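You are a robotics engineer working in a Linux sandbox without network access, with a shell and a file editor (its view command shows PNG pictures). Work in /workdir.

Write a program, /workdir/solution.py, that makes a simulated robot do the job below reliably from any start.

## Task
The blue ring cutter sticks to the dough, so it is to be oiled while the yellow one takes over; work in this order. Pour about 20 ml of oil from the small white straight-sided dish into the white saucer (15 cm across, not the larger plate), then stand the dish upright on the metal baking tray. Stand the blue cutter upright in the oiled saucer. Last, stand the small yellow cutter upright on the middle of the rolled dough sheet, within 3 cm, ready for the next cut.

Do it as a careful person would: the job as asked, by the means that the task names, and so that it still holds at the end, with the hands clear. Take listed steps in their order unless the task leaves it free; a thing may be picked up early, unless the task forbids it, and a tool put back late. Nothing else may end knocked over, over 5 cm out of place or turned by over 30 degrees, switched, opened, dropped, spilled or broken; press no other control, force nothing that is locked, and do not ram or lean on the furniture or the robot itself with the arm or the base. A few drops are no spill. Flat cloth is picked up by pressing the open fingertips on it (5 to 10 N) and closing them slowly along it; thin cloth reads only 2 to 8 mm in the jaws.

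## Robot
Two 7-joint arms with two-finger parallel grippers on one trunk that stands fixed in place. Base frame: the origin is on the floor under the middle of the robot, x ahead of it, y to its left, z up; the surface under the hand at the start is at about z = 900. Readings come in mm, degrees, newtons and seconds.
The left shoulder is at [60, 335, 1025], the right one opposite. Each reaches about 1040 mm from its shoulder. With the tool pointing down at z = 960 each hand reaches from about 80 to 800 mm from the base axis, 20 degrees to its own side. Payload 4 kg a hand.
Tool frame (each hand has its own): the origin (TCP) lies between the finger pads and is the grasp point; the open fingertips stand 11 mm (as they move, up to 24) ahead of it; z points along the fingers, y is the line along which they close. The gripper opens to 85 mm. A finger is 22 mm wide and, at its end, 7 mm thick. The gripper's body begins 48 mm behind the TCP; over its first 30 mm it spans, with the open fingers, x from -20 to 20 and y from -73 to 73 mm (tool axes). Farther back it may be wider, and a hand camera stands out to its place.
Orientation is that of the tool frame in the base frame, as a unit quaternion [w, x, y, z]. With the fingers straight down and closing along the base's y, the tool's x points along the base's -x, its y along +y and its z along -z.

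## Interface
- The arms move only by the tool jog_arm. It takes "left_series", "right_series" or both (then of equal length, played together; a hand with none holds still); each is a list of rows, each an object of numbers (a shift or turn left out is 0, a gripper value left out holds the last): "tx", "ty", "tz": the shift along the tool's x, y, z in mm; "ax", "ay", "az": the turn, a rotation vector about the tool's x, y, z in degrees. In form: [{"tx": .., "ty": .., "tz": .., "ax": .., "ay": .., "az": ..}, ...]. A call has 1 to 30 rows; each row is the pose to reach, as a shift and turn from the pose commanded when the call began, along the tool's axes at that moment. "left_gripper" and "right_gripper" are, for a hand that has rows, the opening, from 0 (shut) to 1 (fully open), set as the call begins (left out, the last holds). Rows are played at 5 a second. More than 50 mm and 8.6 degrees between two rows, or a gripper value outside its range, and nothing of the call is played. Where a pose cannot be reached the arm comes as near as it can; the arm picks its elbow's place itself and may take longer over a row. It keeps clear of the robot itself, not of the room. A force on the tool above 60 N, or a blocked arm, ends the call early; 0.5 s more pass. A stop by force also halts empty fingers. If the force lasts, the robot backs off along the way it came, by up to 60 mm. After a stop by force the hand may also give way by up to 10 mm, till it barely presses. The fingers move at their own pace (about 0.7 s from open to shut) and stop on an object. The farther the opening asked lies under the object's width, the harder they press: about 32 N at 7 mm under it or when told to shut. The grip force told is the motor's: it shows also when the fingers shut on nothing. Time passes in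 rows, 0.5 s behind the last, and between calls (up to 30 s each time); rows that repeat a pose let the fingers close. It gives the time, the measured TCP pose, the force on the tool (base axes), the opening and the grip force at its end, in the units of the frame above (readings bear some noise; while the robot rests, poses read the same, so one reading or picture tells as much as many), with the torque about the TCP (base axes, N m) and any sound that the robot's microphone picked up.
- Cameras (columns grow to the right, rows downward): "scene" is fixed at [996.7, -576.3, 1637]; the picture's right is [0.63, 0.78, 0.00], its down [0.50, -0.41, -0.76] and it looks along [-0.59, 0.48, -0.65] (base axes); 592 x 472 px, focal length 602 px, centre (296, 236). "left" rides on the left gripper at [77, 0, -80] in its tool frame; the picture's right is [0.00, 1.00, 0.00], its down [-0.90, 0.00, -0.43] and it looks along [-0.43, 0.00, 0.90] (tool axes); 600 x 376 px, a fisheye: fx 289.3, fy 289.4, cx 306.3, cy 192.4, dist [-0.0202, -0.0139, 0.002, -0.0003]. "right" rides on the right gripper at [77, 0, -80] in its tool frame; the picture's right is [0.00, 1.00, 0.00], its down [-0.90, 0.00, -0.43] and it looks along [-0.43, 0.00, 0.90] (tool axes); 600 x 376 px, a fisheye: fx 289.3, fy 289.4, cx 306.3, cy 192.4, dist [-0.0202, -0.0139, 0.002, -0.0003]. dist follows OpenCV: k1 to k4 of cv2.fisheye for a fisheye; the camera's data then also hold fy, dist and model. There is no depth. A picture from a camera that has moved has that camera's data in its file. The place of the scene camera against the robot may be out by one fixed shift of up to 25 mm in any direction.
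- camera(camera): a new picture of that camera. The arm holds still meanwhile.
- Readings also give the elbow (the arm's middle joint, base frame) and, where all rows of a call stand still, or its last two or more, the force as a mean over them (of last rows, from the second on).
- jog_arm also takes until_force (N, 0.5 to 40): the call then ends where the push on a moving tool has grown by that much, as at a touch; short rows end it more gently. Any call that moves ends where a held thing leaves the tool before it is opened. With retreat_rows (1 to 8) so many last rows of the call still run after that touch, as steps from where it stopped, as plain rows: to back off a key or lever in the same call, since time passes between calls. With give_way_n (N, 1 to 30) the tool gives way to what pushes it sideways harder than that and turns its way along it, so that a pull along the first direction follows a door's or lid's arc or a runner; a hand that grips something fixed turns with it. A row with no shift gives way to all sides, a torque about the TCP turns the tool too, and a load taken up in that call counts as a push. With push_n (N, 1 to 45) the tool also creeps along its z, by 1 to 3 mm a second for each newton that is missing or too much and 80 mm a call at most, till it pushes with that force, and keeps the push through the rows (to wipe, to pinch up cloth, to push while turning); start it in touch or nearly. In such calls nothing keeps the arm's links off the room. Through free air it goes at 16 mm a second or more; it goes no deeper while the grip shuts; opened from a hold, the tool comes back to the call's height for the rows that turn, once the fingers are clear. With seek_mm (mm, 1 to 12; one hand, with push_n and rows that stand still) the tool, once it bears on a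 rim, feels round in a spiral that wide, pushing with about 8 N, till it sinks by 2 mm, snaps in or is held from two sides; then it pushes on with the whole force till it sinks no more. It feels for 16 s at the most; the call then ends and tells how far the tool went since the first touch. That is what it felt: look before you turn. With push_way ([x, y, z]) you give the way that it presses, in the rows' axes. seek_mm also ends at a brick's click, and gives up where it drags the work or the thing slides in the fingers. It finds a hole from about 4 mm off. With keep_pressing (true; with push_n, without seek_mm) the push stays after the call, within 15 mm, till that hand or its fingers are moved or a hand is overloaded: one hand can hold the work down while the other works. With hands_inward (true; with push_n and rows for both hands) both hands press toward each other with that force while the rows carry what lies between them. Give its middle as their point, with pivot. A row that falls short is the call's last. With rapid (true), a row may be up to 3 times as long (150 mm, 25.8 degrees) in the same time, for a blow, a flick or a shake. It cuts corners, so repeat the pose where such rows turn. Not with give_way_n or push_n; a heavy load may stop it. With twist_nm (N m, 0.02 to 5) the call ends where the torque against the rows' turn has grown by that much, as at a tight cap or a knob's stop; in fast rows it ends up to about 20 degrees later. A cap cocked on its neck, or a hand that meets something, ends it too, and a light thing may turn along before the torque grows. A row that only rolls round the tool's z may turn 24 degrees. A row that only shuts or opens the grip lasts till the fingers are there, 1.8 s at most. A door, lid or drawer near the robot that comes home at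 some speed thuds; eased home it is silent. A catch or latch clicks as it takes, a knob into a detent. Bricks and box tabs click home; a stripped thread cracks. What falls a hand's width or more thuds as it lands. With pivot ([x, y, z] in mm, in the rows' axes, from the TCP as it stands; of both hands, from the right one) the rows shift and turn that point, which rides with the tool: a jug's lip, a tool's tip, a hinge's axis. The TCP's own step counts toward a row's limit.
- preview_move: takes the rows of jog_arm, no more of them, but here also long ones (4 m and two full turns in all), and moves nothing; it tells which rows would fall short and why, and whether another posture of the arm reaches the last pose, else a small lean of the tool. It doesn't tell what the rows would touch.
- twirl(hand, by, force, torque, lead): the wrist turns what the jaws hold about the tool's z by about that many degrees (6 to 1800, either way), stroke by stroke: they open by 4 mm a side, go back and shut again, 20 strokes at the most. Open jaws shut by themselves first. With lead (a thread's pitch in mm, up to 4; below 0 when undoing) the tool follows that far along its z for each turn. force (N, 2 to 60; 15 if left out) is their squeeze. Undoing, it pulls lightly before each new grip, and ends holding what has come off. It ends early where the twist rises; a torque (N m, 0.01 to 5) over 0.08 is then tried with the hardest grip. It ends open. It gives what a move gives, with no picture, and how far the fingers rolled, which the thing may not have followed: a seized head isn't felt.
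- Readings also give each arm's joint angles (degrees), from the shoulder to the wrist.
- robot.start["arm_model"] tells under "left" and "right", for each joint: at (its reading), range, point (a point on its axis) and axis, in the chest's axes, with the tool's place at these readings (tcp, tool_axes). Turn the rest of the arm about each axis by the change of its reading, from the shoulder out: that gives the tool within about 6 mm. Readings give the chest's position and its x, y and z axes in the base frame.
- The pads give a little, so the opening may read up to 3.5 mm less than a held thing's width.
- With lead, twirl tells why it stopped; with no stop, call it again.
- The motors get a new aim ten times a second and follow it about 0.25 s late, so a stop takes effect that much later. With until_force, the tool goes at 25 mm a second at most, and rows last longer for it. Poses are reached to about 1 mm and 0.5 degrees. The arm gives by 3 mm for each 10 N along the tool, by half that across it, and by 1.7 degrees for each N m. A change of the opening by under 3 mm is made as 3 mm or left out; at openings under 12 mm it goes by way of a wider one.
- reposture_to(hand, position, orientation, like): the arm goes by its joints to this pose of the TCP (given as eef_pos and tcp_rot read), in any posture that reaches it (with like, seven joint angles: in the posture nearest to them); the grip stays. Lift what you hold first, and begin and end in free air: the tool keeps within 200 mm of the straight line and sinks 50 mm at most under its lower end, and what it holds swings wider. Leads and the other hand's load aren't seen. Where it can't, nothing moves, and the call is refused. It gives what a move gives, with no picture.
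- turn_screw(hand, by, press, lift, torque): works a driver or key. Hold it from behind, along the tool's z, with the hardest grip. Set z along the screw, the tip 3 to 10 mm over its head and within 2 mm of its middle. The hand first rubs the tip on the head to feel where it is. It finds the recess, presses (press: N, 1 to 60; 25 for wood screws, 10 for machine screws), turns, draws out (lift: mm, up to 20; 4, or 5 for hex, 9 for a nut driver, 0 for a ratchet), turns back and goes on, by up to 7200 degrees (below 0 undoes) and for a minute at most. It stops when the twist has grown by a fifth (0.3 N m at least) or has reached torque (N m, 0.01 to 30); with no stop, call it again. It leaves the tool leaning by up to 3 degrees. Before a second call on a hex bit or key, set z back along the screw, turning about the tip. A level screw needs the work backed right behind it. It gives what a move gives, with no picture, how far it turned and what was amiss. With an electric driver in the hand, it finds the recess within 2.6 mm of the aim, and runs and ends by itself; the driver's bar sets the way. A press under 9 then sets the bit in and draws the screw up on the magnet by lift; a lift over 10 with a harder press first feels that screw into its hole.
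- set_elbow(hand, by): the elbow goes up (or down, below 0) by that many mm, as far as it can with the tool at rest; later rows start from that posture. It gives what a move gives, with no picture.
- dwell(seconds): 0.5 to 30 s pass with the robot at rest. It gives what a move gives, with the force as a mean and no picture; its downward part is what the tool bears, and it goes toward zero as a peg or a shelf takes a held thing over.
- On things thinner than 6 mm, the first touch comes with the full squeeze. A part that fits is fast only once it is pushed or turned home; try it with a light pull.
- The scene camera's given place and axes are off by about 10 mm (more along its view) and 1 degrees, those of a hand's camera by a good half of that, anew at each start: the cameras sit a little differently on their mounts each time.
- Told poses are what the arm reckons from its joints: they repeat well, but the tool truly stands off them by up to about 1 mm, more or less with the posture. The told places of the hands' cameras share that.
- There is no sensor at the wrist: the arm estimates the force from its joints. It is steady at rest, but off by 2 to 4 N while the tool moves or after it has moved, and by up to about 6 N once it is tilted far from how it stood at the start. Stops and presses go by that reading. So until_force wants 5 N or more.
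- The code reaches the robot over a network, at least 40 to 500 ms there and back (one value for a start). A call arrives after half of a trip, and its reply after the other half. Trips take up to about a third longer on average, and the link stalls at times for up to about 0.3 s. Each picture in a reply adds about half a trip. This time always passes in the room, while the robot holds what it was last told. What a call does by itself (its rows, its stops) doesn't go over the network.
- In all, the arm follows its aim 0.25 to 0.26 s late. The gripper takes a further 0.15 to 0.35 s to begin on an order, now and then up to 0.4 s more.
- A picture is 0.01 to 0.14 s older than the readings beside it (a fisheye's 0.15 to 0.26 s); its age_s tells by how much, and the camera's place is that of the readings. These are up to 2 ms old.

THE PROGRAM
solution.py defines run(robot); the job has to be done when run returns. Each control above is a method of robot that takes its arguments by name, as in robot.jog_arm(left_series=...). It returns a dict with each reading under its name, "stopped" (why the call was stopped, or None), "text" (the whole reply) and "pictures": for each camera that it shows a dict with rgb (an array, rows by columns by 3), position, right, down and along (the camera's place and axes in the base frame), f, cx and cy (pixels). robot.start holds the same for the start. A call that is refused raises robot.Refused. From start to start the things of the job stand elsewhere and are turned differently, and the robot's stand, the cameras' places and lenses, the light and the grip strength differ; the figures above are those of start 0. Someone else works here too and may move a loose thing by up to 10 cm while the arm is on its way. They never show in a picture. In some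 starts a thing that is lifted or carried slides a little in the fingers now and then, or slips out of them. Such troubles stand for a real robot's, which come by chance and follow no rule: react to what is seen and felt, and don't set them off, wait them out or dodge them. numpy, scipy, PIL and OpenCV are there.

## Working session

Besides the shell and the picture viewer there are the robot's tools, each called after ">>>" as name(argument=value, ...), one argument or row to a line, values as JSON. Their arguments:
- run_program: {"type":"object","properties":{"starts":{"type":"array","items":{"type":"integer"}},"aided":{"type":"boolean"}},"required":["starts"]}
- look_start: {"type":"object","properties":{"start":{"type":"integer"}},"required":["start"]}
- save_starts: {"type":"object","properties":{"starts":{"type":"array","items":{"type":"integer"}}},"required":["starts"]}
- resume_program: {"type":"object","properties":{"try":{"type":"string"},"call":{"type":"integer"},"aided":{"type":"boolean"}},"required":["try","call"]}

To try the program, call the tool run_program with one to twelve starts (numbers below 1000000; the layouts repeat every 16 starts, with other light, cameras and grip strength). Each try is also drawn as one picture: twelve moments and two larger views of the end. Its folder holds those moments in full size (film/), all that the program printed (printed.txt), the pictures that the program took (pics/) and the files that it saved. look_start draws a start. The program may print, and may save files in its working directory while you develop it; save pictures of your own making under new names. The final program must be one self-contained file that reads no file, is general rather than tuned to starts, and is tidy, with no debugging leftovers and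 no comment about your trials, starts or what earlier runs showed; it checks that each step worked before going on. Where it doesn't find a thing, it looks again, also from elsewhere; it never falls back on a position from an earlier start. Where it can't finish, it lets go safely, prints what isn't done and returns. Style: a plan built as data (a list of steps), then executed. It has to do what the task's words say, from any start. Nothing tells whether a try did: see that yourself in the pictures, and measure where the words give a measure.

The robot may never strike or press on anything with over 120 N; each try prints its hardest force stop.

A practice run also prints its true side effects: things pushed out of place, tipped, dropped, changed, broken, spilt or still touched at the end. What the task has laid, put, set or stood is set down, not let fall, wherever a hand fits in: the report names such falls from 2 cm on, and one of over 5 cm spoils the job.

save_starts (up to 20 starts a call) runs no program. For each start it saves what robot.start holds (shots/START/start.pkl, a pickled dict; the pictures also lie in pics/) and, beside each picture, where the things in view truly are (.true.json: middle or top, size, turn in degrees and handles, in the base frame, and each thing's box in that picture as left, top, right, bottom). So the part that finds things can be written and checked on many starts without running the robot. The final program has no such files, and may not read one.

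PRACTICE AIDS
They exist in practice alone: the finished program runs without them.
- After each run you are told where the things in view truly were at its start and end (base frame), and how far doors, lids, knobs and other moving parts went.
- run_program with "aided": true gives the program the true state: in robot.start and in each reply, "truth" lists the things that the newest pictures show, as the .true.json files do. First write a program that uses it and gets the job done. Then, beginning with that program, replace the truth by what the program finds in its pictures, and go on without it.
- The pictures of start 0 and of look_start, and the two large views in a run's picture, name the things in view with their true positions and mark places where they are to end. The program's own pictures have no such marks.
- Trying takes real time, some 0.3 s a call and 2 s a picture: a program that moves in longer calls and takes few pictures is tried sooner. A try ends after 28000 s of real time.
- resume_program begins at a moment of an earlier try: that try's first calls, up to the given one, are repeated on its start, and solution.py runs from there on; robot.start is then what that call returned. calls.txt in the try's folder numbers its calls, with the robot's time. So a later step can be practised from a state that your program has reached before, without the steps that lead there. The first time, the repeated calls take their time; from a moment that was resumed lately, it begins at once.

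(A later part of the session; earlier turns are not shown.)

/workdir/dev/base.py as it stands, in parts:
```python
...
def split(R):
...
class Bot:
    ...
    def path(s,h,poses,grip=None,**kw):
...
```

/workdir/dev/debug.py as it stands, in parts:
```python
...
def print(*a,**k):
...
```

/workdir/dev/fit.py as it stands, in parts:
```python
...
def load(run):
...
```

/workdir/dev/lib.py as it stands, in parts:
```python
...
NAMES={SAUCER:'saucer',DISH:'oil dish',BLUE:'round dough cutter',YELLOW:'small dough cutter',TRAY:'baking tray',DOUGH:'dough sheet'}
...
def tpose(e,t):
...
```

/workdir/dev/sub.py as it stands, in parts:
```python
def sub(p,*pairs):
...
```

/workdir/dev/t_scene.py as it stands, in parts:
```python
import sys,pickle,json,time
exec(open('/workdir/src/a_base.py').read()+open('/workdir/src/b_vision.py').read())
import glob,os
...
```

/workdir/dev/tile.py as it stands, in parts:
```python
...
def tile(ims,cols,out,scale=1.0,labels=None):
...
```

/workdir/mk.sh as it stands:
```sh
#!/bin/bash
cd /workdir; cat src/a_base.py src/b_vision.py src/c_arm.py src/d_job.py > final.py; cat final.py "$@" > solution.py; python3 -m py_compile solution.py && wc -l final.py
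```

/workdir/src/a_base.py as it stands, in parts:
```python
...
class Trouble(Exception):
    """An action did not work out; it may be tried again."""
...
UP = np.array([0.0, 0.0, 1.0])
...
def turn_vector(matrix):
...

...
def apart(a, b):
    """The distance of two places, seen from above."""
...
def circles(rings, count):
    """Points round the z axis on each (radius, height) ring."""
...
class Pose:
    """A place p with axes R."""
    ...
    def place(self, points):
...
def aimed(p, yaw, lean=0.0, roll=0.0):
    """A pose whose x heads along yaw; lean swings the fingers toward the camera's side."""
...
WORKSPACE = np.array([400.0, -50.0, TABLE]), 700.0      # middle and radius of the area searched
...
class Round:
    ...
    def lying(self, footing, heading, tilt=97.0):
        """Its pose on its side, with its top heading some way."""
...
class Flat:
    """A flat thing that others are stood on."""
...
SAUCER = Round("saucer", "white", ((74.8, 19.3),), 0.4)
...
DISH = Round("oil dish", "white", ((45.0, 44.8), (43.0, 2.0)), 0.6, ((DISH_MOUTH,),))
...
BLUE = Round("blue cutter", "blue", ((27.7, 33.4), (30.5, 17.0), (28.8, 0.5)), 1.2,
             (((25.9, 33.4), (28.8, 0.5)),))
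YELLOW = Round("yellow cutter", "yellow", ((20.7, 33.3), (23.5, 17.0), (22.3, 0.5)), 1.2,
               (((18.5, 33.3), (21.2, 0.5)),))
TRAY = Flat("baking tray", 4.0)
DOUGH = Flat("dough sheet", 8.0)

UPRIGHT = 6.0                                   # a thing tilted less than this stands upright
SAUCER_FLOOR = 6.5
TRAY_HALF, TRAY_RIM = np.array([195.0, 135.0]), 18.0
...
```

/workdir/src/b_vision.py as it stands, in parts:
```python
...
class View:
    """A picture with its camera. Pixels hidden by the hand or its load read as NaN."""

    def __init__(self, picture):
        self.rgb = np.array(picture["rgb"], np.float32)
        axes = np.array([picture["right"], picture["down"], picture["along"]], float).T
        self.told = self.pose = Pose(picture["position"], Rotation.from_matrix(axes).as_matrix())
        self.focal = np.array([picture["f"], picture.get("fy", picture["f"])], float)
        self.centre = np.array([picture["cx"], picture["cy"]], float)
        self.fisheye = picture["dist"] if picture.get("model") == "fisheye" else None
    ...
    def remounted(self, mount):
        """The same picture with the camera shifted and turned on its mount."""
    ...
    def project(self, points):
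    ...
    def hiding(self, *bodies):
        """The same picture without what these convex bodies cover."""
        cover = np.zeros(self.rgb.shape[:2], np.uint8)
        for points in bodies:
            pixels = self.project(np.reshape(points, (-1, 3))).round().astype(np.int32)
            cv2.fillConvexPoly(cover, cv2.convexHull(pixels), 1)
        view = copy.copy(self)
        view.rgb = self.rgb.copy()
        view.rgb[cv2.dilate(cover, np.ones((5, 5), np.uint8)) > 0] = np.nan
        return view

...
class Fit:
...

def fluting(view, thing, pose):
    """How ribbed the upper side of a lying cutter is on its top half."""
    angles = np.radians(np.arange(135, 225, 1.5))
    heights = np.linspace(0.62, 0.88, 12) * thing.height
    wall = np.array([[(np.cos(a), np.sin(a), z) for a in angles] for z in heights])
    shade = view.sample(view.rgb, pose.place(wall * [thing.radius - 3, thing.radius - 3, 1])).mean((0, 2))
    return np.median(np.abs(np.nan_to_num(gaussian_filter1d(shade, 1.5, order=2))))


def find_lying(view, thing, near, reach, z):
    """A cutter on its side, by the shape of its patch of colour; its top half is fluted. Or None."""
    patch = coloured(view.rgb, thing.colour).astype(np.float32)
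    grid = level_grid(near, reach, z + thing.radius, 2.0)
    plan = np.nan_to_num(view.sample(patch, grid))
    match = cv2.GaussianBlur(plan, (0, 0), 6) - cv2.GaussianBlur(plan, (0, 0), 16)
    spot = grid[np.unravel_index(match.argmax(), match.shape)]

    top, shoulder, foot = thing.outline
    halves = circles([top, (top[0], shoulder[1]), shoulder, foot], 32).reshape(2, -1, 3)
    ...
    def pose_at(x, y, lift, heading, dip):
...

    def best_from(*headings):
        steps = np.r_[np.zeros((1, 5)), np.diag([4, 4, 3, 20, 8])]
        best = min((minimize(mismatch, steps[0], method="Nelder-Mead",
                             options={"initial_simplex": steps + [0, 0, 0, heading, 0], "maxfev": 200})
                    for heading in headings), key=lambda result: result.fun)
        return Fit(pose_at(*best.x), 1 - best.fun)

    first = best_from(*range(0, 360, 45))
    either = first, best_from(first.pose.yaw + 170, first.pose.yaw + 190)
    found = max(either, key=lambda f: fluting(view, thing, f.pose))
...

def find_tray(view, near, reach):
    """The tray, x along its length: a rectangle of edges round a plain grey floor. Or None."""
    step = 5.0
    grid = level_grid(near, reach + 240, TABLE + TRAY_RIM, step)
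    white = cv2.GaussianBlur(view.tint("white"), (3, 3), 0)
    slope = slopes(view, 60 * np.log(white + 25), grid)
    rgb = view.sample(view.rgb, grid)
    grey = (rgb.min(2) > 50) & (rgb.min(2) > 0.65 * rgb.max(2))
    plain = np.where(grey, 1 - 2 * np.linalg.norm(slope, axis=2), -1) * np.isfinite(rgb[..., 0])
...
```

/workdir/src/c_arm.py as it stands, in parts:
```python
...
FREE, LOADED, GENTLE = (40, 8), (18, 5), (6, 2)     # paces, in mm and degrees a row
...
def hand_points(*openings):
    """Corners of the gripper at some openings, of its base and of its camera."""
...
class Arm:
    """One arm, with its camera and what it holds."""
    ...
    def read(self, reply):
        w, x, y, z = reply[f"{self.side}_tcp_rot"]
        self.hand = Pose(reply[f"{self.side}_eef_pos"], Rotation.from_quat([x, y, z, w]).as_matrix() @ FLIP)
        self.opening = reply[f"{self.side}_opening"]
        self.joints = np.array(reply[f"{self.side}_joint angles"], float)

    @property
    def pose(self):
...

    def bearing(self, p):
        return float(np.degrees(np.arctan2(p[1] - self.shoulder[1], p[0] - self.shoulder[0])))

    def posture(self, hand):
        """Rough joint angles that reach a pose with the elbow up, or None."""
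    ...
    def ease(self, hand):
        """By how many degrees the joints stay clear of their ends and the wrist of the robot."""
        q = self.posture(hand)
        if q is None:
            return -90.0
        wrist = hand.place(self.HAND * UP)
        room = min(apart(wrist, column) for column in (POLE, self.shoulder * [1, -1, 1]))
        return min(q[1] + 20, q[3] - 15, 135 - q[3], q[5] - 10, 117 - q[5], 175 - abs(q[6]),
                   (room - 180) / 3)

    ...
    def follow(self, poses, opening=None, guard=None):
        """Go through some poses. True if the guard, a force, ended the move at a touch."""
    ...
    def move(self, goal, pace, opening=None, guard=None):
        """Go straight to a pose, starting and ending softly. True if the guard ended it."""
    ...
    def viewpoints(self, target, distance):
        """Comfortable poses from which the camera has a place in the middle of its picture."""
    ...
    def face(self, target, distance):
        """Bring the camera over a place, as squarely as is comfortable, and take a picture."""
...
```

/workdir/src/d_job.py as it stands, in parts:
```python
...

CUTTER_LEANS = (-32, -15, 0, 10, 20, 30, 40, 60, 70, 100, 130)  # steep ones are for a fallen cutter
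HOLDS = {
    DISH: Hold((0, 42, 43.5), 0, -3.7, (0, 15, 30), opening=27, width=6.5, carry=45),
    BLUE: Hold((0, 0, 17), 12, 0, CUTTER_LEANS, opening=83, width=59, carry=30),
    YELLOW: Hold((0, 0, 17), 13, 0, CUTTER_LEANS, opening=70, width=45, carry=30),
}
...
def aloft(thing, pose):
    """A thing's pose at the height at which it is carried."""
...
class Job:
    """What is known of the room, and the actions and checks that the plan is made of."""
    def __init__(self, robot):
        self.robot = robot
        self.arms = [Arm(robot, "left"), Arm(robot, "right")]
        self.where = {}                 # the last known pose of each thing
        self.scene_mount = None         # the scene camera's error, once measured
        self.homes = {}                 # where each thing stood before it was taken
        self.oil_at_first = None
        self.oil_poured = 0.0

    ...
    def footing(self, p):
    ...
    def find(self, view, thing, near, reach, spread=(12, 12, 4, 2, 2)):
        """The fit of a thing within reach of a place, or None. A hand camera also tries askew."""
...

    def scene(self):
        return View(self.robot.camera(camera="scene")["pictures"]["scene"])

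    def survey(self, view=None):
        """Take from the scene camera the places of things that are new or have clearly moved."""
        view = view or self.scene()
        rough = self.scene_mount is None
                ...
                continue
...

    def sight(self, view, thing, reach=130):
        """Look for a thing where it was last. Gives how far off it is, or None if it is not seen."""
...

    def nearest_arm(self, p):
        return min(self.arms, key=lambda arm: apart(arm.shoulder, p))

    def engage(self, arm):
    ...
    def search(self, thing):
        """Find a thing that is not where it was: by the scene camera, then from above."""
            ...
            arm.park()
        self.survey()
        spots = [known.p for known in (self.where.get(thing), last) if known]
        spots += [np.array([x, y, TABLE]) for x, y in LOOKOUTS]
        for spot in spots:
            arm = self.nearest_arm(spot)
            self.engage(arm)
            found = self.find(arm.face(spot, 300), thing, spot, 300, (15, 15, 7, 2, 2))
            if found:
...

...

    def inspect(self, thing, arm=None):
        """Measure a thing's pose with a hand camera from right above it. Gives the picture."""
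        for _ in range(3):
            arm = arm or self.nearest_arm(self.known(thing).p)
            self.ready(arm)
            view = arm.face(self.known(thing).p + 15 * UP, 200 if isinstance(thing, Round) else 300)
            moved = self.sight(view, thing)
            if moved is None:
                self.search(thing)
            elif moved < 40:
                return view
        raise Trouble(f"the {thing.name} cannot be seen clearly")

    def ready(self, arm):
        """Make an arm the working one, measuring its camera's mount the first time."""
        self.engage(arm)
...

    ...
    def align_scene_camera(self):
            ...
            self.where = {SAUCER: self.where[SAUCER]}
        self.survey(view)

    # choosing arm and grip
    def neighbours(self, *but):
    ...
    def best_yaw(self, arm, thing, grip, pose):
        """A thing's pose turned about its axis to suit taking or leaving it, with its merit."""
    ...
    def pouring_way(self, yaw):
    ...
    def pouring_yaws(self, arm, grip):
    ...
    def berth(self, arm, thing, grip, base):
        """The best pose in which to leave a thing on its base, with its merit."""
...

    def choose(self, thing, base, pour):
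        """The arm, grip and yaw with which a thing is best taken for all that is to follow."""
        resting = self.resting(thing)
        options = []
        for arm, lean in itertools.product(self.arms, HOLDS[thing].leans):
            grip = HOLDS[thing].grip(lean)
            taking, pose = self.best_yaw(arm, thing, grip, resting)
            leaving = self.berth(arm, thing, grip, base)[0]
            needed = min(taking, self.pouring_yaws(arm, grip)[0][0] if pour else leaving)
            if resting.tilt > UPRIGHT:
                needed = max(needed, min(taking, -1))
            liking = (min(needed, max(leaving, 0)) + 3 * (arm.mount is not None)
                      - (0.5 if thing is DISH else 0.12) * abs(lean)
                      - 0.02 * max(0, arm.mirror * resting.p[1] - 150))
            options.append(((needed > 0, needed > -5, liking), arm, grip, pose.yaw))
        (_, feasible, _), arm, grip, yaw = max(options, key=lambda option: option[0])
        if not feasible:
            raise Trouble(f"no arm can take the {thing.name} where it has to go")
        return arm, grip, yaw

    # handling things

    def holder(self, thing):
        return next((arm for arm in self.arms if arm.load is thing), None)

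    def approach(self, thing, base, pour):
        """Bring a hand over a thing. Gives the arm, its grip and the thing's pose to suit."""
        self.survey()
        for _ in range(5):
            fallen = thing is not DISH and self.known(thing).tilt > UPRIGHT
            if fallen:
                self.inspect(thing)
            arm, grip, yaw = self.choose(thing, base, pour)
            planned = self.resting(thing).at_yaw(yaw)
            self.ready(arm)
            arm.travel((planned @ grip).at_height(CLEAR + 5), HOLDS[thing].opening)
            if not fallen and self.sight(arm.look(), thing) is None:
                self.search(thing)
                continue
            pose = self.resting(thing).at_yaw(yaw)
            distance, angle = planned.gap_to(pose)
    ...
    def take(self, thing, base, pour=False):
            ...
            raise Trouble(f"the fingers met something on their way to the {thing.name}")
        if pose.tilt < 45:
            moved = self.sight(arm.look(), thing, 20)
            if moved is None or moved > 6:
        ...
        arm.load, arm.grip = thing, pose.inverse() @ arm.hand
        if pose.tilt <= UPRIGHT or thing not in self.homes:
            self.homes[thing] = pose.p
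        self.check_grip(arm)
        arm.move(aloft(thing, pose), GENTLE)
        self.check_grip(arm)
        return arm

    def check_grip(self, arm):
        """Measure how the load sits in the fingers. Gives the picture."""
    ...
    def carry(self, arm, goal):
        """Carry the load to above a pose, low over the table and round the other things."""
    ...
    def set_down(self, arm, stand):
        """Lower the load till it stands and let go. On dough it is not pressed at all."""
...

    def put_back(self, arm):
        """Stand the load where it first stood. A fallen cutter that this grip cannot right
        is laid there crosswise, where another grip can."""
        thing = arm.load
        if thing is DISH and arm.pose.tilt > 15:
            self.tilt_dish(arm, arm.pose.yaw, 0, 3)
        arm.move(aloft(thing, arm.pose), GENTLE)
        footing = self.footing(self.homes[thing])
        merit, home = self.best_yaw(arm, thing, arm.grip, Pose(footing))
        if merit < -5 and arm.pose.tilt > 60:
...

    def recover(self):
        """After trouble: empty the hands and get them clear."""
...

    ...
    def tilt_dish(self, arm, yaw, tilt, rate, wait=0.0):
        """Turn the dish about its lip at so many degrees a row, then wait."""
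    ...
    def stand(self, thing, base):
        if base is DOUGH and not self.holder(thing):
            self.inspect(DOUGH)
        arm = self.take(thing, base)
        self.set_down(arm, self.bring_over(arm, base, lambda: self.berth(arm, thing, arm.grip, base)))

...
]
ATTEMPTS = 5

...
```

```bash
cd /workdir && cp -r src src_019 && cat > /tmp/e1.py <<'EOF'
import sys; sys.path.insert(0,'dev')
from sub import sub
sub('src/b_vision.py',
 (('def fluting(','def find_lying'),''),
 ('"""A cutter on its side, by the shape of its patch of colour; its top half is fluted. Or None."""',
  '"""A cutter on its side, by the shape of its patch of colour: its top is the slimmer end."""'),
 (('    def best_from(*headings):','def find_tray'),
'''    steps = np.r_[np.zeros((1, 5)), np.diag([4, 4, 3, 20, 8])]
    best = min((minimize(mismatch, steps[0], method="Nelder-Mead",
                         options={"initial_simplex": steps + [0, 0, 0, heading, 0], "maxfev": 200})
                for heading in range(0, 360, 45)), key=lambda result: result.fun)
    return Fit(pose_at(*best.x), 1 - best.fun) if best.fun < 0.2 else None


'''),
 ('''            pixels = self.project(np.reshape(points, (-1, 3))).round().astype(np.int32)
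            cv2.fillConvexPoly(cover, cv2.convexHull(pixels), 1)''',
  '''            pixels = np.clip(self.project(np.reshape(points, (-1, 3))), -9999, 9999)
            cv2.fillConvexPoly(cover, cv2.convexHull(pixels.round().astype(np.int32)), 1)'''),
 ('Pixels hidden by the hand or its load read as NaN','Pixels hidden by the robot or its load read as NaN'),
)
sub('src/c_arm.py',
 ('''        self.joints = np.array(reply[f"{self.side}_joint angles"], float)
''','''        self.joints = np.array(reply[f"{self.side}_joint angles"], float)
        self.elbow = np.array(reply[f"{self.side}_elbow"], float)
'''),
 ('''    def bearing(self, p):''','''    def bodies(self):
        """Convex pieces that cover the arm with some room to spare."""
        ball = circles([(45, -55), (72, 0), (45, 55)], 8)
        joints = [self.shoulder, self.elbow, *self.hand.place([self.HAND * UP, 100 * UP])]
        hand = self.hand.place(hand_points(round(self.opening)))
        return [hand] + [[a + ball, b + ball] for a, b in zip(joints, joints[1:])]

    def bearing(self, p):'''),
)
sub('src/d_job.py',
 ('''    def scene(self):
        return View(self.robot.camera(camera="scene")["pictures"]["scene"])
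''','''    def scene(self, reply=None):
        """A picture from the scene camera, without the arms."""
        view = View((reply or self.robot.camera(camera="scene"))["pictures"]["scene"])
        return view.hiding(*(body for arm in self.arms for body in arm.bodies()))
'''),
)
EOF
python3 /tmp/e1.py && cat > dev/t_hide.py <<'EOF'
import sys,json; sys.path.insert(0,'/workdir/dev')
from lib import *
ims=[];labs=[]
for s in map(int,sys.argv[1:]):
    class R: start=pickle.load(open(f'/workdir/shots/{s}/start.pkl','rb'))
    job=Job(R()); v=job.scene(R.start); im=np.array(R.start['pictures']['scene']['rgb'])[...,::-1].copy()
    m=~np.isfinite(v.rgb[...,0]); cv2.drawContours(im,cv2.findContours(m.astype(np.uint8),cv2.RETR_LIST,cv2.CHAIN_APPROX_NONE)[0],-1,(255,0,255),1)
    T={}
    for x in json.load(open(f'/workdir/shots/{s}/pics/000_scene.true.json'))['things']: T.setdefault(x['name'],x)
    job.survey(v)
    print(s,' | '.join('%s %s'%(t.name[:4],'NONE' if t not in job.where else '?' if NAMES[t] not in T else '%.0f'%apart(job.where[t].p,T[NAMES[t]]['centre'])) for t in NAMES),flush=True)
    ims.append(im); labs.append(str(s))
tile(ims[:12],4,'/tmp/t.png',0.62,labs[:12])
EOF
ls shots | sort -n | tr '\n' ' '; python3 dev/t_hide.py $(ls shots | sort -n)
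```

```text
0 1 2 3 4 5 6 7 8 9 10 11 12 13 14 15 16 17 18 19 20 21 22 23 24 25 26 27 28 29 30 31 32 33 34 35 0 sauc 12 | oil  11 | blue 14 | yell 16 | baki 40 | doug 54
1 sauc 5 | oil  3 | blue 5 | yell 9 | baki 7 | doug 24
2 sauc 1 | oil  3 | blue 4 | yell NONE | baki 15 | doug 19
3 sauc 8 | oil  11 | blue 7 | yell 10 | baki 25 | doug 22
4 sauc 13 | oil  11 | blue 13 | yell 12 | baki 16 | doug 23
5 sauc 11 | oil  12 | blue 17 | yell 11 | baki 34 | doug 25
6 sauc 16 | oil  17 | blue 12 | yell 16 | baki 5 | doug 30
7 sauc 12 | oil  11 | blue 10 | yell 13 | baki 16 | doug 37
8 sauc 26 | oil  24 | blue 27 | yell 36 | baki 31 | doug 39
9 sauc 9 | oil  7 | blue 7 | yell 10 | baki 25 | doug 31
10 sauc 14 | oil  11 | blue 7 | yell 8 | baki 14 | doug 0
11 sauc 25 | oil  20 | blue 11 | yell 19 | baki 18 | doug 10
12 sauc 24 | oil  24 | blue 34 | yell 27 | baki 32 | doug 81
13 sauc 20 | oil  23 | blue 26 | yell 19 | baki 11 | doug 15
14 sauc 9 | oil  11 | blue 12 | yell 8 | baki 16 | doug 21
15 sauc 13 | oil  15 | blue 12 | yell 8 | baki 18 | doug 9
16 sauc 13 | oil  14 | blue 13 | yell 16 | baki 16 | doug 11
17 sauc 16 | oil  14 | blue 14 | yell 16 | baki 14 | doug 39
18 sauc 25 | oil  7 | blue 31 | yell 4 | baki 26 | doug 29
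19 sauc 10 | oil  11 | blue 16 | yell 14 | baki 36 | doug 25
20 sauc 20 | oil  17 | blue 14 | yell 16 | baki 6 | doug 20
21 sauc 22 | oil  17 | blue 20 | yell 22 | baki 20 | doug 32
22 sauc 6 | oil  8 | blue 3 | yell 4 | baki 5 | doug 9
23 sauc 16 | oil  16 | blue 14 | yell 18 | baki 14 | doug 21
24 sauc 11 | oil  9 | blue 12 | yell 15 | baki 13 | doug 13
25 sauc 23 | oil  19 | blue 16 | yell 29 | baki 18 | doug 19
26 sauc 12 | oil  10 | blue 16 | yell 15 | baki 28 | doug 22
27 sauc 10 | oil  8 | blue 5 | yell 9 | baki 5 | doug 11
28 sauc 23 | oil  18 | blue 15 | yell 24 | baki 29 | doug 10
29 sauc 10 | oil  10 | blue 9 | yell 13 | baki 8 | doug 16
30 sauc 11 | oil  11 | blue 11 | yell 13 | baki 0 | doug 20
31 sauc 11 | oil  12 | blue 10 | yell 19 | baki 39 | doug 36
32 sauc 19 | oil  15 | blue 18 | yell 18 | baki 10 | doug 23
33 sauc 10 | oil  12 | blue 11 | yell 8 | baki 15 | doug 17
34 sauc 28 | oil  18 | blue 30 | yell 42 | baki 36 | doug 88
35 sauc 9 | oil  10 | blue 19 | yell 3 | baki 11 | doug 4
```

View /tmp/t.png

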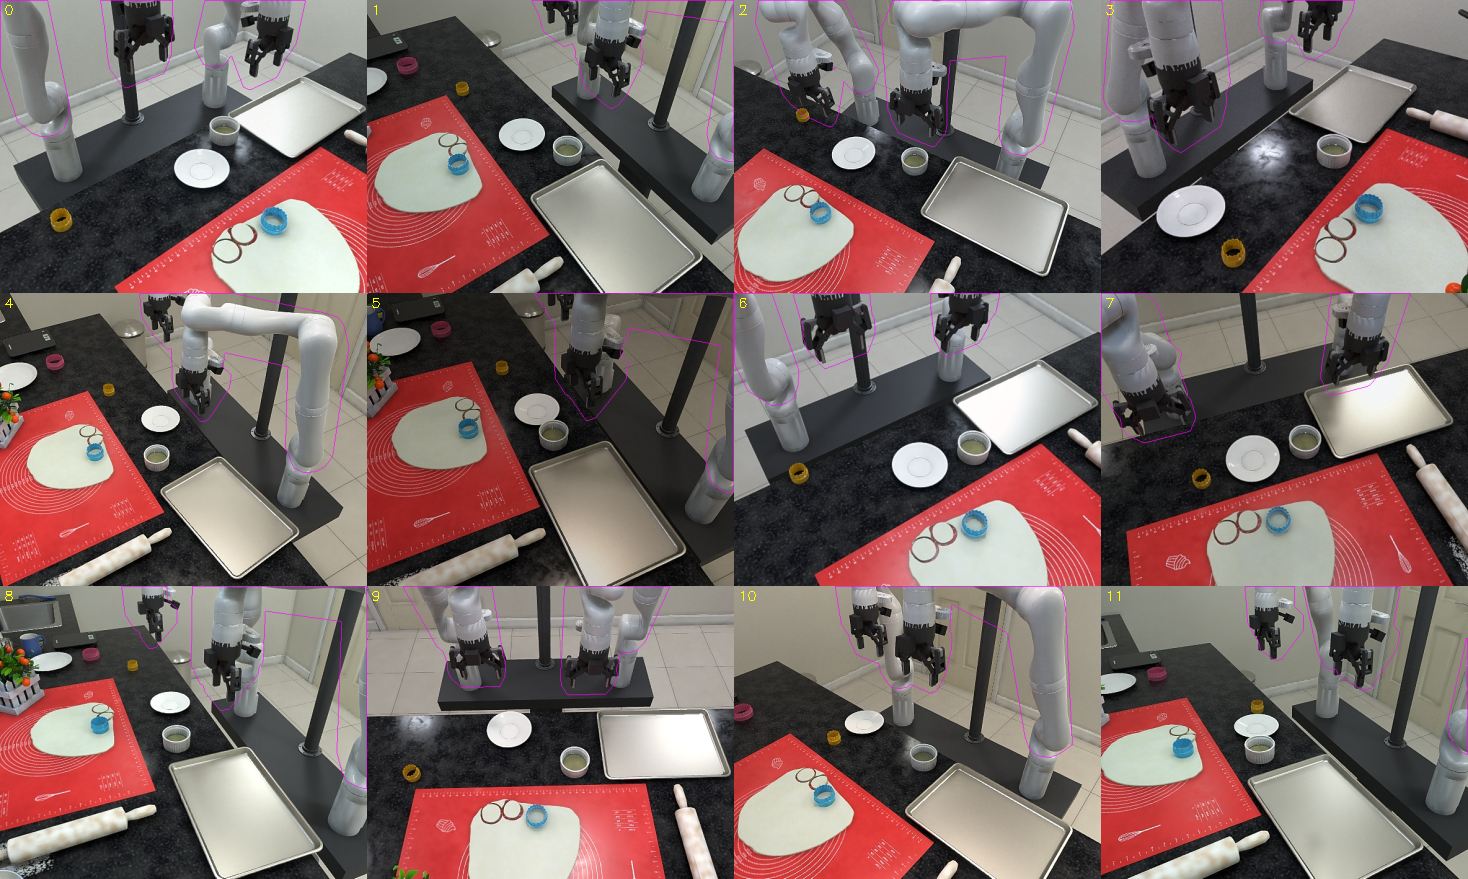

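```bash
cd /workdir && cat > /tmp/e2.py <<'EOF'
import sys; sys.path.insert(0,'dev')
from sub import sub
sub('src/a_base.py',
 ('''UPRIGHT = 6.0                                   # a thing tilted less than this stands upright
''','''UPRIGHT, FALLEN = 6.0, 45.0                     # a thing stands below the one tilt, lies above the other
'''))
sub('src/c_arm.py',
 ('q[5] - 10, 117 - q[5]','q[5] - 25, 117 - q[5]'))
sub('src/d_job.py',
 ('''CUTTER_LEANS = (-32, -15, 0, 10, 20, 30, 40, 60, 70, 100, 130)  # steep ones are for a fallen cutter
''','''CUTTER_LEANS = -15, 0, 10, 20, 30, 40
RIGHTING_LEAN = 60                  # takes a fallen cutter so that it can be stood up
TURNING_LEANS = 100, 130, -90, -60  # these only serve to lay it another way
'''),
 ('''        self.homes = {}                 # where each thing stood before it was taken
''','''        self.homes = {}                 # where each thing stood before it was taken
        self.first_view = self.scene(robot.start)
'''),
 (('    def survey(self','    def sight('),
'''    def survey(self, *views):
        """Take from the scene camera the places of things that are new or have clearly moved."""
        rough = self.scene_mount is None
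        for view, thing in itertools.product(views or [self.scene()], THINGS):
            known = self.where.get(thing)
            if self.holder(thing) or (thing is DOUGH and known):
                continue
            near, reach = WORKSPACE if known is None else (known.p, 170)
            found = self.find(view if rough else view.remounted(self.scene_mount), thing, near, reach,
                              (30, 30, 30 if rough else 6, 0, 0))
            if found and (known is None or apart(found.pose.p, known.p) > 30):
                self.where[thing] = found.pose

'''),
 ('''    def nearest_arm(self, p):
        return min(self.arms, key=lambda arm: apart(arm.shoulder, p))
''','''    def viewer(self, p):
        """The arm that is best sent to look at a place."""
        return min(self.arms, key=lambda arm: (max(apart(arm.shoulder, p), 720), arm.mount is None,
                                               apart(arm.hand.p, p)))
'''),
 ('arm = self.nearest_arm(spot)','arm = self.viewer(spot)'),
 (('    def inspect(self','    def ready('),
'''    def inspect(self, thing, arm=None):
        """Measure a thing's pose with a hand camera from right above it. Gives the picture."""
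        for _ in range(3):
            arm = arm or self.viewer(self.known(thing).p)
            self.ready(arm)
            view = arm.face(self.known(thing).p + 15 * UP, 200 if isinstance(thing, Round) else 300)
            moved = self.sight(view, thing)
            if moved is None:
                self.search(thing)
                arm = None
            elif moved < 40:
                return view
        raise Trouble(f"the {thing.name} cannot be seen clearly")

'''),
 ('''        self.survey(view)
''','''        self.survey(self.first_view, view)
'''),
 (('    def choose(self','    # handling things'),
'''    def choose(self, thing, base, pour):
        """The arm, grip and yaw with which a thing is best taken for all that is to follow."""
        resting = self.resting(thing)
        fallen = resting.tilt > FALLEN
        leans = (RIGHTING_LEAN, *TURNING_LEANS) if fallen else HOLDS[thing].leans
        options = []
        for arm, lean in itertools.product(self.arms, leans):
            grip = HOLDS[thing].grip(lean)
            needed, pose = self.best_yaw(arm, thing, grip, resting)
            if fallen:
                liking = needed + 20 * (lean == RIGHTING_LEAN)
            else:
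                leaving = self.berth(arm, thing, grip, base)[0]
                needed = min(needed, self.pouring_yaws(arm, grip)[0][0] if pour else leaving)
                liking = min(needed, max(leaving, 0)) - (0.5 if thing is DISH else 0.12) * abs(lean)
            liking += 3 * (arm.mount is not None) - 0.02 * max(0, arm.mirror * resting.p[1] - 150)
            options.append(((needed > 0, needed > -5, liking), arm, grip, pose.yaw))
        (_, feasible, _), arm, grip, yaw = max(options, key=lambda option: option[0])
        if not feasible:
            raise Trouble(f"no arm can take the {thing.name} where it has to go")
        return arm, grip, yaw

    def refuge(self, arm):
        """Where to leave the load for another try: upright on a spot that a thing was taken from.

        A fallen cutter that this grip cannot stand up is laid there so that another grip can.
        """
        thing, options = arm.load, []
        for spot in map(self.footing, self.homes.values()):
            if any(apart(spot, p) < other.radius + thing.radius + 5 for other, p in self.neighbours(thing)):
                continue
            way = 0.02 * apart(spot, arm.pose.p)
            merit, pose = self.best_yaw(arm, thing, arm.grip, Pose(spot))
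            options.append((merit > -5, merit - way, pose))
            for heading in range(0, 360, 20) if arm.pose.tilt > FALLEN else ():
                merit, pose = self.best_yaw(arm, thing, arm.grip, thing.lying(spot, heading))
                righting = HOLDS[thing].grip(RIGHTING_LEAN)
                later = min(self.best_yaw(arm, thing, righting, p)[0] for p in (pose, Pose(spot)))
                options.append((False, min(merit, later) - way, pose))
        here = aimed(self.footing(arm.pose.p), arm.pose.yaw)
        return max(options, key=lambda option: option[:2])[2] if options else here

'''),
 ('''        self.survey()
        for _ in range(5):
            fallen = thing is not DISH and self.known(thing).tilt > UPRIGHT
            if fallen:
''','''        self.survey()
        if base is not SAUCER:
            self.inspect(base, self.choose(thing, base, pour)[0])
        for _ in range(5):
            fallen = thing is not DISH and self.known(thing).tilt > UPRIGHT
            if fallen:
'''),
 ('        if pose.tilt < 45:\n','        if pose.tilt < FALLEN:\n'),
 ('''        if pose.tilt <= UPRIGHT or thing not in self.homes:
            self.homes[thing] = pose.p
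''','''        self.homes.setdefault(thing, pose.p)
'''),
 ('''        self.check_grip(arm)
        return arm

    def check_grip''','''        self.check_grip(arm)
        if pose.tilt > FALLEN:
            raise Trouble(f"the {thing.name} has fallen over and is first stood up again")
        return arm

    def check_grip'''),
 (('    def put_back(self','    def recover('),
'''    def put_back(self, arm):
        if arm.load is DISH and arm.pose.tilt > 15:
            self.tilt_dish(arm, arm.pose.yaw, 0, 3)
        arm.move(aloft(arm.load, arm.pose), GENTLE)
        refuge = self.refuge(arm)
        self.carry(arm, refuge)
        self.set_down(arm, refuge)

'''),
 ('''        self.survey()
        self.ready(self.choose(DISH''','''        self.survey(self.first_view, self.scene())
        self.ready(self.choose(DISH'''),
 ('''        if base is DOUGH and not self.holder(thing):
            self.inspect(DOUGH)
''',''),
 ('ATTEMPTS = 5','ATTEMPTS = 7'),
)
sub('src/a_base.py',('''DOUGH = Flat("dough sheet", 8.0)
''','''DOUGH = Flat("dough sheet", 8.0)
THINGS = SAUCER, TRAY, DOUGH, DISH, BLUE, YELLOW
'''))
EOF
python3 /tmp/e2.py && cat > dev/t_choice.py <<'EOF'
import sys,json; sys.path.insert(0,'/workdir/dev')
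from lib import *
old=Arm.ease
for s in range(16):
    class R: start=pickle.load(open(f'/workdir/shots/{s}/start.pkl','rb'))
    job=Job(R()); T={}
    for x in json.load(open(f'/workdir/shots/{s}/pics/000_scene.true.json'))['things']: T.setdefault(x['name'],x)
    job.where={t:tpose({'truth':T},t) for t in NAMES}; o=[]
    for t,b,p in ((DISH,TRAY,True),(BLUE,SAUCER,False),(YELLOW,DOUGH,False)):
        a,g,yaw=job.choose(t,b,p); a.mount=np.zeros(6)
        tk,pose=job.best_yaw(a,t,g,job.resting(t)); lv,goal=job.berth(a,t,g,b)
        q5=[a.posture(x@g)[5] for x in (pose,goal)]; ex=''
        if p:
            m,y=job.pouring_yaws(a,g)[0]; ex=' pour %.0f q5 %s'%(m,[round(a.posture(x@g)[5]) for x in job.pouring_way(y)])
        o.append('%s %s L%3.0f take %3.0f leave %3.0f q5 %2.0f %2.0f%s views %d'%(t.name[:4],a.side[0],-turn_vector(g.R)[1],tk,lv,*q5,ex,len(a.viewpoints(job.where[b].p+15*UP,300))))
        job.where[t]=goal
    print(s,' | '.join(o),flush=True)
EOF
python3 dev/t_choice.py
```

```text
0 oil  r L -0 take  22 leave  17 q5 67 80 pour 21 q5 [74, 66, 74, 92] views 39 | blue r L 10 take  22 leave  21 q5 70 48 views 106 | yell r L 20 take  19 leave  18 q5 61 62 views 52
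1 oil  l L -0 take  22 leave  22 q5 64 62 pour 15 q5 [96, 87, 90, 102] views 116 | blue l L 30 take  22 leave  20 q5 47 53 views 74 | yell r L 30 take  20 leave  22 q5 53 47 views 29
2 oil  r L -0 take  22 leave  17 q5 62 78 pour 19 q5 [65, 67, 81, 98] views 31 | blue r L -0 take  22 leave  22 q5 75 53 views 81 | yell r L-15 take  20 leave  18 q5 65 73 views 80
3 oil  r L -0 take  22 leave  20 q5 74 78 pour 21 q5 [69, 64, 75, 93] views 66 | blue r L 20 take  22 leave  20 q5 51 52 views 102 | yell r L 30 take  20 leave  21 q5 54 48 views 39
4 oil  r L -0 take  22 leave  17 q5 72 78 pour 20 q5 [67, 63, 75, 93] views 36 | blue r L 10 take  22 leave  20 q5 63 53 views 87 | yell r L 20 take  20 leave  22 q5 47 53 views 64
5 oil  r L -0 take  22 leave  19 q5 65 80 pour 21 q5 [70, 64, 75, 93] views 47 | blue r L -0 take  22 leave  22 q5 80 56 views 94 | yell r L 20 take  20 leave  22 q5 51 51 views 66
6 oil  r L -0 take  22 leave  17 q5 78 80 pour 21 q5 [76, 67, 75, 92] views 39 | blue r L 10 take  22 leave  22 q5 70 47 views 114 | yell r L 30 take  18 leave  21 q5 71 51 views 52
7 oil  r L -0 take  22 leave  19 q5 68 80 pour 21 q5 [72, 65, 75, 93] views 47 | blue r L -0 take  22 leave  22 q5 80 58 views 108 | yell r L 20 take  20 leave  22 q5 47 51 views 66
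8 oil  r L -0 take  22 leave  19 q5 68 80 pour 21 q5 [68, 63, 75, 93] views 48 | blue r L 10 take  22 leave  20 q5 65 49 views 97 | yell r L 20 take  20 leave  22 q5 48 57 views 54
9 oil  r L 15 take  22 leave  16 q5 59 68 pour 22 q5 [50, 50, 68, 90] views 16 | blue r L 20 take  21 leave  20 q5 60 49 views 103 | yell r L 40 take  20 leave  20 q5 55 46 views 27
10 oil  r L -0 take  22 leave  18 q5 62 79 pour 15 q5 [63, 68, 83, 98] views 39 | blue r L-15 take  19 leave  22 q5 79 66 views 74 | yell r L 20 take  19 leave  22 q5 68 53 views 64
11 oil  l L 15 take  22 leave  21 q5 49 50 pour 21 q5 [75, 48, 48, 72] views 116 | blue l L 30 take  22 leave  20 q5 47 52 views 75 | yell r L 30 take  20 leave  22 q5 60 47 views 29
12 oil  l L -0 take  22 leave  22 q5 71 62 pour 15 q5 [94, 62, 57, 77] views 116 | blue l L 30 take  22 leave  20 q5 47 48 views 86 | yell r L 30 take  20 leave  22 q5 49 47 views 29
13 oil  r L -0 take  22 leave  18 q5 59 78 pour 21 q5 [79, 70, 76, 93] views 46 | blue r L 20 take  22 leave  20 q5 52 49 views 114 | yell r L 30 take  19 leave  21 q5 63 49 views 39
14 oil  r L -0 take  22 leave  19 q5 63 79 pour 21 q5 [75, 67, 75, 93] views 54 | blue r L 20 take  22 leave  20 q5 52 51 views 118 | yell r L 30 take  20 leave  21 q5 60 49 views 39
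15 oil  r L -0 take  22 leave  20 q5 64 78 pour 21 q5 [73, 66, 75, 93] views 58 | blue r L 10 take  22 leave  21 q5 65 47 views 112 | yell r L 20 take  19 leave  22 q5 61 57 views 54
```

```bash
cd /workdir && sed -i 's/q\[5\] - 25, 117/3 * (q[5] - 28), 117/' src/c_arm.py && python3 dev/t_choice.py; grep -h "choose" runs/016_start*/debug.txt | awk '{$1="";$2="";print}' | sed 's/yaw-b.*//' | sort | uniq -c; grep -n -B3 -A3 "stop" runs/019_start54/debug.txt | tail -40
```

```text
0 oil  r L -0 take  22 leave  17 q5 67 80 pour 21 q5 [74, 66, 74, 92] views 43 | blue r L 10 take  22 leave  22 q5 70 45 views 106 | yell r L 20 take  19 leave  18 q5 61 62 views 56
1 oil  l L -0 take  22 leave  22 q5 64 62 pour 15 q5 [96, 87, 90, 102] views 116 | blue l L 30 take  22 leave  21 q5 47 37 views 79 | yell r L 30 take  21 leave  22 q5 38 47 views 35
2 oil  r L -0 take  22 leave  17 q5 62 78 pour 19 q5 [65, 67, 81, 98] views 33 | blue r L -0 take  22 leave  22 q5 75 53 views 81 | yell r L-15 take  20 leave  18 q5 65 73 views 84
3 oil  r L -0 take  22 leave  20 q5 74 78 pour 21 q5 [69, 64, 75, 93] views 69 | blue r L 20 take  22 leave  20 q5 51 52 views 102 | yell r L 30 take  21 leave  22 q5 39 43 views 45
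4 oil  r L -0 take  22 leave  17 q5 72 78 pour 20 q5 [67, 63, 75, 93] views 41 | blue r L 10 take  22 leave  20 q5 63 53 views 87 | yell r L 20 take  20 leave  22 q5 47 53 views 68
5 oil  r L -0 take  22 leave  19 q5 65 80 pour 21 q5 [70, 64, 75, 93] views 50 | blue r L -0 take  22 leave  22 q5 80 56 views 94 | yell r L 20 take  20 leave  22 q5 51 51 views 70
6 oil  r L -0 take  22 leave  17 q5 78 80 pour 21 q5 [76, 67, 75, 92] views 43 | blue r L 10 take  22 leave  22 q5 70 47 views 114 | yell r L 30 take  18 leave  22 q5 71 39 views 56
7 oil  r L -0 take  22 leave  19 q5 68 80 pour 21 q5 [72, 65, 75, 93] views 50 | blue r L -0 take  22 leave  22 q5 80 58 views 108 | yell r L 20 take  20 leave  22 q5 47 51 views 70
8 oil  r L -0 take  22 leave  19 q5 68 80 pour 21 q5 [68, 63, 75, 93] views 51 | blue r L 10 take  22 leave  20 q5 65 49 views 97 | yell r L 20 take  21 leave  22 q5 39 57 views 58
9 oil  r L 15 take  22 leave  16 q5 59 68 pour 22 q5 [50, 50, 68, 90] views 20 | blue r L 20 take  21 leave  20 q5 60 44 views 103 | yell r L 40 take  21 leave  21 q5 38 37 views 31
10 oil  r L -0 take  22 leave  18 q5 62 79 pour 15 q5 [63, 68, 83, 98] views 42 | blue r L-15 take  19 leave  22 q5 79 66 views 74 | yell r L 20 take  19 leave  22 q5 68 53 views 68
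11 oil  l L 15 take  22 leave  22 q5 49 40 pour 21 q5 [75, 48, 48, 72] views 116 | blue l L 30 take  22 leave  21 q5 47 36 views 79 | yell r L 30 take  20 leave  22 q5 60 47 views 35
12 oil  l L -0 take  22 leave  22 q5 71 62 pour 15 q5 [94, 62, 57, 77] views 116 | blue l L 30 take  22 leave  21 q5 47 40 views 89 | yell r L 30 take  21 leave  22 q5 41 47 views 35
13 oil  r L -0 take  22 leave  18 q5 59 78 pour 21 q5 [79, 70, 76, 93] views 50 | blue r L 20 take  22 leave  21 q5 52 36 views 114 | yell r L 30 take  19 leave  22 q5 63 44 views 45
14 oil  r L -0 take  22 leave  19 q5 63 79 pour 21 q5 [75, 67, 75, 93] views 58 | blue r L 20 take  22 leave  21 q5 52 37 views 118 | yell r L 30 take  20 leave  22 q5 60 44 views 45
15 oil  r L -0 take  22 leave  20 q5 64 78 pour 21 q5 [73, 66, 75, 93] views 61 | blue r L 10 take  22 leave  22 q5 65 45 views 112 | yell r L 20 take  19 leave  22 q5 61 57 views 58
      2   choose blue cutter left lean 30 
      3   choose blue cutter right lean -0 
      1   choose blue cutter right lean -15 
      3   choose blue cutter right lean 10 
      2   choose blue cutter right lean 20 
      6   choose oil dish left lean -0 
      2   choose oil dish left lean 15 
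     20   choose oil dish right lean -0 
      1   choose yellow cutter right lean -15 
      1   choose yellow cutter right lean 10 
     19   choose yellow cutter right lean 20 
      3   choose yellow cutter right lean 30 
      3   choose yellow cutter right lean 40 
13-  90.2 p17 carried to [525. 102. 918.] yaw-b 0 ease 43 q [20. 31. -1. 75. -2. 74.  7.]
14-  92.4 p18 inhand oil dish sup 0.93 seen 0.58 d [-0.1 -0.   0.3] [0.1 0.1] err [ 2.1 -0.1  0.2] tilt 0.5/0
15-  96.2 p19 inhand oil dish sup 0.94 seen 0.57 d [-0.5  0.  -0.1] [-0.  0.] err [1.6 0.3 0.6] tilt 0.2/0
16:  99.1 p19    stop: stopped in row 10 (left hand): the force on the tool changed by as much as was asked; the commanded pose now l [[-0.4, 0.3, -1.1]]
17-  99.1 p20 inhand oil dish sup 0.94 seen 0.58 d [ 0.4 -0.4  0.4] [-0.4  0.1] err [ 1.8 -0.5  0.7] tilt 0.3/0
18- 101.9 p20 fingers 27 -> 26.7 z 961.5 q [20. 32. -1. 78. -3. 70.  6.]
19- 104.2 p20 EXP propped
--
31- 135.7 p27 find baking tray hand [455. 320. 900.] sup 0.63 seen 0.65 err [0. 0.]
32- 140.2 p28 inhand oil dish sup 0.79 seen 0.58 d [-0.  -0.4 -0.2] [-0.1  0. ] err [ 2.1 -0.   0.1] tilt 0.2/0
33- 144.0 p29 inhand oil dish sup 0.77 seen 0.58 d [-0.5  0.7  0.3] [0.1 0.3] err [1.9 0.7 0.8] tilt 0.3/0
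34: 148.2 p29    stop: stopped in row 11 (left hand): the force on the tool changed by as much as was asked; the commanded pose now l [[0.8, -1.2, -0.6]]
35- 148.2 p30 inhand oil dish sup 0.77 seen 0.58 d [ 0.2 -0.7 -0.3] [-0.3 -0.2] err [ 2.  -0.2  0.2] tilt 0.3/0
36- 152.2 p30 fingers 27 -> 27.1 z 948.6 q [ -0.  19.   8. 102.  -7.  59.  14.]
37- 157.9 p31 find baking tray hand [455. 320. 900.] sup 0.51 seen 0.92 err [0. 0.]
--
99- 384.5 p64 carried to [ 793. -112.  908.] yaw-b -20 ease 26 q [ -5.  69. -55.  76.  20.  -9.  36.]
100- 384.5 p65 inhand yellow cutter sup 1.00 seen 0.69 d [-1.1  0.8  2.3] [-0.2  6.5] err [ 2.4 -0.1  0.5] tilt 6.8/7
101- 387.3 p66 inhand yellow cutter sup 1.00 seen 0.69 d [ 0.1 -0.1 -0.3] [0.  0.1] err [2.3 0.3 0.6] tilt 0.5/1
102: 389.2 p66    stop: stopped in row 5 (left hand): the force on the tool changed by as much as was asked; the commanded pose now li [[-1.0, -1.7, 0.4]]
103- 389.2 p67 inhand yellow cutter sup 1.00 seen 0.69 d [ 0.3  0.4 -0.4] [-0.   0.1] err [1.8 0.2 0.6] tilt 0.5/1
104- 389.2 p67 PRINT the yellow cutter did not come down on its base
105- 402.1 p67 carried to [ 333. -380.  900.] yaw-b -40 ease 35 q [ 14.  93. -90.  82.  45.  17.  49.]
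106: 403.9 p67    stop: stopped in row 6 (left hand): the arm was blocked (upper arm on something outside); the commanded pose is now  [[-2.8, -1.0, -0.4]]
107: 403.9 p67 PRINT the left arm stopped in row 6 (left hand): the arm was blocked (upper arm on something outside); the commanded pose is now the measured one
108- 413.3 p67 carried to [ 793. -112.  908.] yaw-b -20 ease 24 q [ -8.  75. -60.  79.  28. -17.  35.]
109- 413.3 p68 inhand yellow cutter sup 0.99 seen 0.65 d [-0.7 -0.2  0.7] [-0.3  3.1] err [2.3 0.1 0.8] tilt 3.0/3
110- 415.6 p68 PRINT the left arm fell short of a pose
111: 426.2 p68    stop: stopped in row 12 (left hand): the arm was blocked (upper arm on something outside); the commanded pose is now [[0.1, 1.1, -4.7]]
112: 426.2 p68 PRINT the left arm stopped in row 12 (left hand): the arm was blocked (upper arm on something outside); the commanded pose is now the measured one
113- 426.2 p68 PRINT the dough sheet is out of the left arm's reach
114- 426.2 p68 real 1438 s
```

```bash
cd /workdir && python3 - <<'EOF'
import re,glob,numpy as np
for pat in ('015','016','018','019'):
    Q=[]
    for f in glob.glob(f'runs/{pat}_*/debug.txt'):
        for l in open(f):
            m=re.search(r' q \[(.*)\]',l)
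            if m: Q.append([float(x) for x in m.group(1).split()])
    Q=np.array(Q); print(pat,len(Q),'q2',np.percentile(Q[:,1],[0,50,95,100]),'|q3|',np.percentile(abs(Q[:,2]),[50,75,90,95,99,100]).round(),'q6',np.percentile(Q[:,5],[0,5,50,100]))
EOF
grep -c UNTWIST runs/01[5689]*/debug.txt | grep -v ':0'; sed -n 70,99p runs/019_start54/debug.txt | cut -c1-170; grep -n "set_elbow" -r dev src | head
```

```text
015 102 q2 [12.   36.5  54.95 58.  ] |q3| [14. 22. 30. 34. 42. 49.] q6 [24.   35.05 64.   98.  ]
016 129 q2 [ 0. 38. 53. 57.] |q3| [15. 20. 28. 32. 42. 51.] q6 [ 20.   33.4  65.  100. ]
018 52 q2 [ 8.   37.5  63.25 83.  ] |q3| [21. 27. 35. 49. 73. 96.] q6 [-62.    1.6  70.   92. ]
019 166 q2 [10.  43.5 61.  93. ] |q3| [19. 32. 56. 64. 71. 90.] q6 [-34.    6.5  69.   98. ]
runs/015_start2/debug.txt:1
runs/015_start4/debug.txt:1
runs/015_start7/debug.txt:1
runs/016_start13/debug.txt:1
runs/016_start15/debug.txt:1
runs/016_start21/debug.txt:1
runs/016_start24/debug.txt:1
runs/016_start26/debug.txt:1
runs/016_start34/debug.txt:1
runs/018_start38/debug.txt:1
runs/018_start39/debug.txt:1
runs/019_start46/debug.txt:1
runs/019_start47/debug.txt:2
runs/019_start51/debug.txt:1
runs/019_start52/debug.txt:1
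runs/019_start54/debug.txt:2
 259.6 p49 fingers 83 -> 83.2 z 933.4 q [42. 41. 19. 72. -7. 84. 26.]
 264.8 p50 find saucer hand [480. -93. 900.] sup 1.00 seen 1.00 err [-1.8  0.6 -0.2] tilt 2.2/0
 264.8 p50 find blue cutter hand [480. -95. 905.] sup 1.00 seen 1.02 err [-1.  -0.2 -0.9] tilt 0.6/0
 264.8 p50 PRINT the blue cutter stands 3 mm from the saucer's middle, tilted by 1 degrees
 264.8 p50 EXP lay yellow cutter [ 408. -292.  900.] heading 149
 264.8 p51 choose yellow cutter left lean 60 yaw-b -30
 277.2 p52 find yellow cutter hand [ 333. -380.  900.] sup 1.00 seen 0.95 err [ 1.7 -0.8  0.2] tilt 0.1/0
 284.2 p53 find yellow cutter hand [ 333. -380.  900.] sup 1.00 seen 0.92 err [ 1.9 -1.1 -0. ] tilt 0.5/0
 287.2 p53 fingers 0 -> 45.9 z 923.9 q [  61.   49.   12.   87. -102.   45.  124.]
 287.2 p54 inhand yellow cutter sup 1.00 seen 0.68 d [0.2 2.4 0.2] [-0.6 -0.4] err [ 2.3 -0.4  0.2] tilt 0.7/0
 290.4 p55 inhand yellow cutter sup 1.00 seen 0.68 d [0.5 2.3 0.3] [-0.8 -0.6] err [ 2.4 -1.1 -0.3] tilt 1.0/0
 300.0 p55 carried to [ 422. -301.  925.] yaw-b -150 ease 20 q [ 94.  44.  46.  77. -20.  36. 158.]
 302.5 p56 inhand yellow cutter sup 1.00 seen 0.68 d [-0.2  0.5 -1. ] [ 0.  -0.8] err [ 0.6 -1.4 -0.4] tilt 95.1/96
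 305.2 p57 inhand yellow cutter sup 1.00 seen 0.67 d [ 0.5  0.3 -0.9] [-0.  -0.9] err [ 0.8 -0.9 -0.3] tilt 95.0/96
 309.2 p58 inhand yellow cutter sup 1.00 seen 0.66 d [ 0.2  0.1 -1.1] [ 0.4 -1.1] err [ 0.5 -1.2 -0. ] tilt 95.0/96
 312.2 p58 fingers 70 -> 70.0 z 928.6 q [ 93.  46.  42.  80. -18.  31. 156.]
 314.9 p58 EXP laid
 332.7 p58 UNTWIST left [-37.  16.   2.  72.  -0.  92.  91.]
 339.4 p59 find dough sheet hand [ 793. -112.  900.] sup 0.95 seen 1.00 err [3.6 4.3]
 339.4 p60 find saucer scene NONE
 339.4 p60 find blue cutter scene NONE
 339.4 p60 find yellow cutter scene NONE
 339.4 p60 choose yellow cutter right lean 30 yaw-b 90
 344.9 p61 find yellow cutter hand [ 420. -299.  929.] sup 0.93 seen 1.00 err [-0.5  1.8  3.9] tilt 96.0/98
 348.0 p62 find yellow cutter hand [ 420. -300.  929.] sup 0.94 seen 1.00 err [-0.9  0.3  3.8] tilt 96.0/98
 348.0 p62 choose yellow cutter left lean 70 yaw-b -150
 370.3 p62 fingers 0 -> 45.9 z 938.7 q [ 51.  50. -38.  64.  53.  61. 116.]
 370.3 p63 inhand yellow cutter sup 1.00 seen 0.73 d [ 3.2  0.8 -1.5] [0.5 1.5] err [ 0.4 -1.2  0.4] tilt 97.5/98
 373.7 p64 inhand yellow cutter sup 1.00 seen 0.74 d [ 0.4 -0.  -0.2] [ 0. -0.] err [ 0.  -1.3 -0.3] tilt 96.0/97
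 384.5 p64 carried to [ 793. -112.  908.] yaw-b -20 ease 26 q [ -5.  69. -55.  76.  20.  -9.  36.]
```

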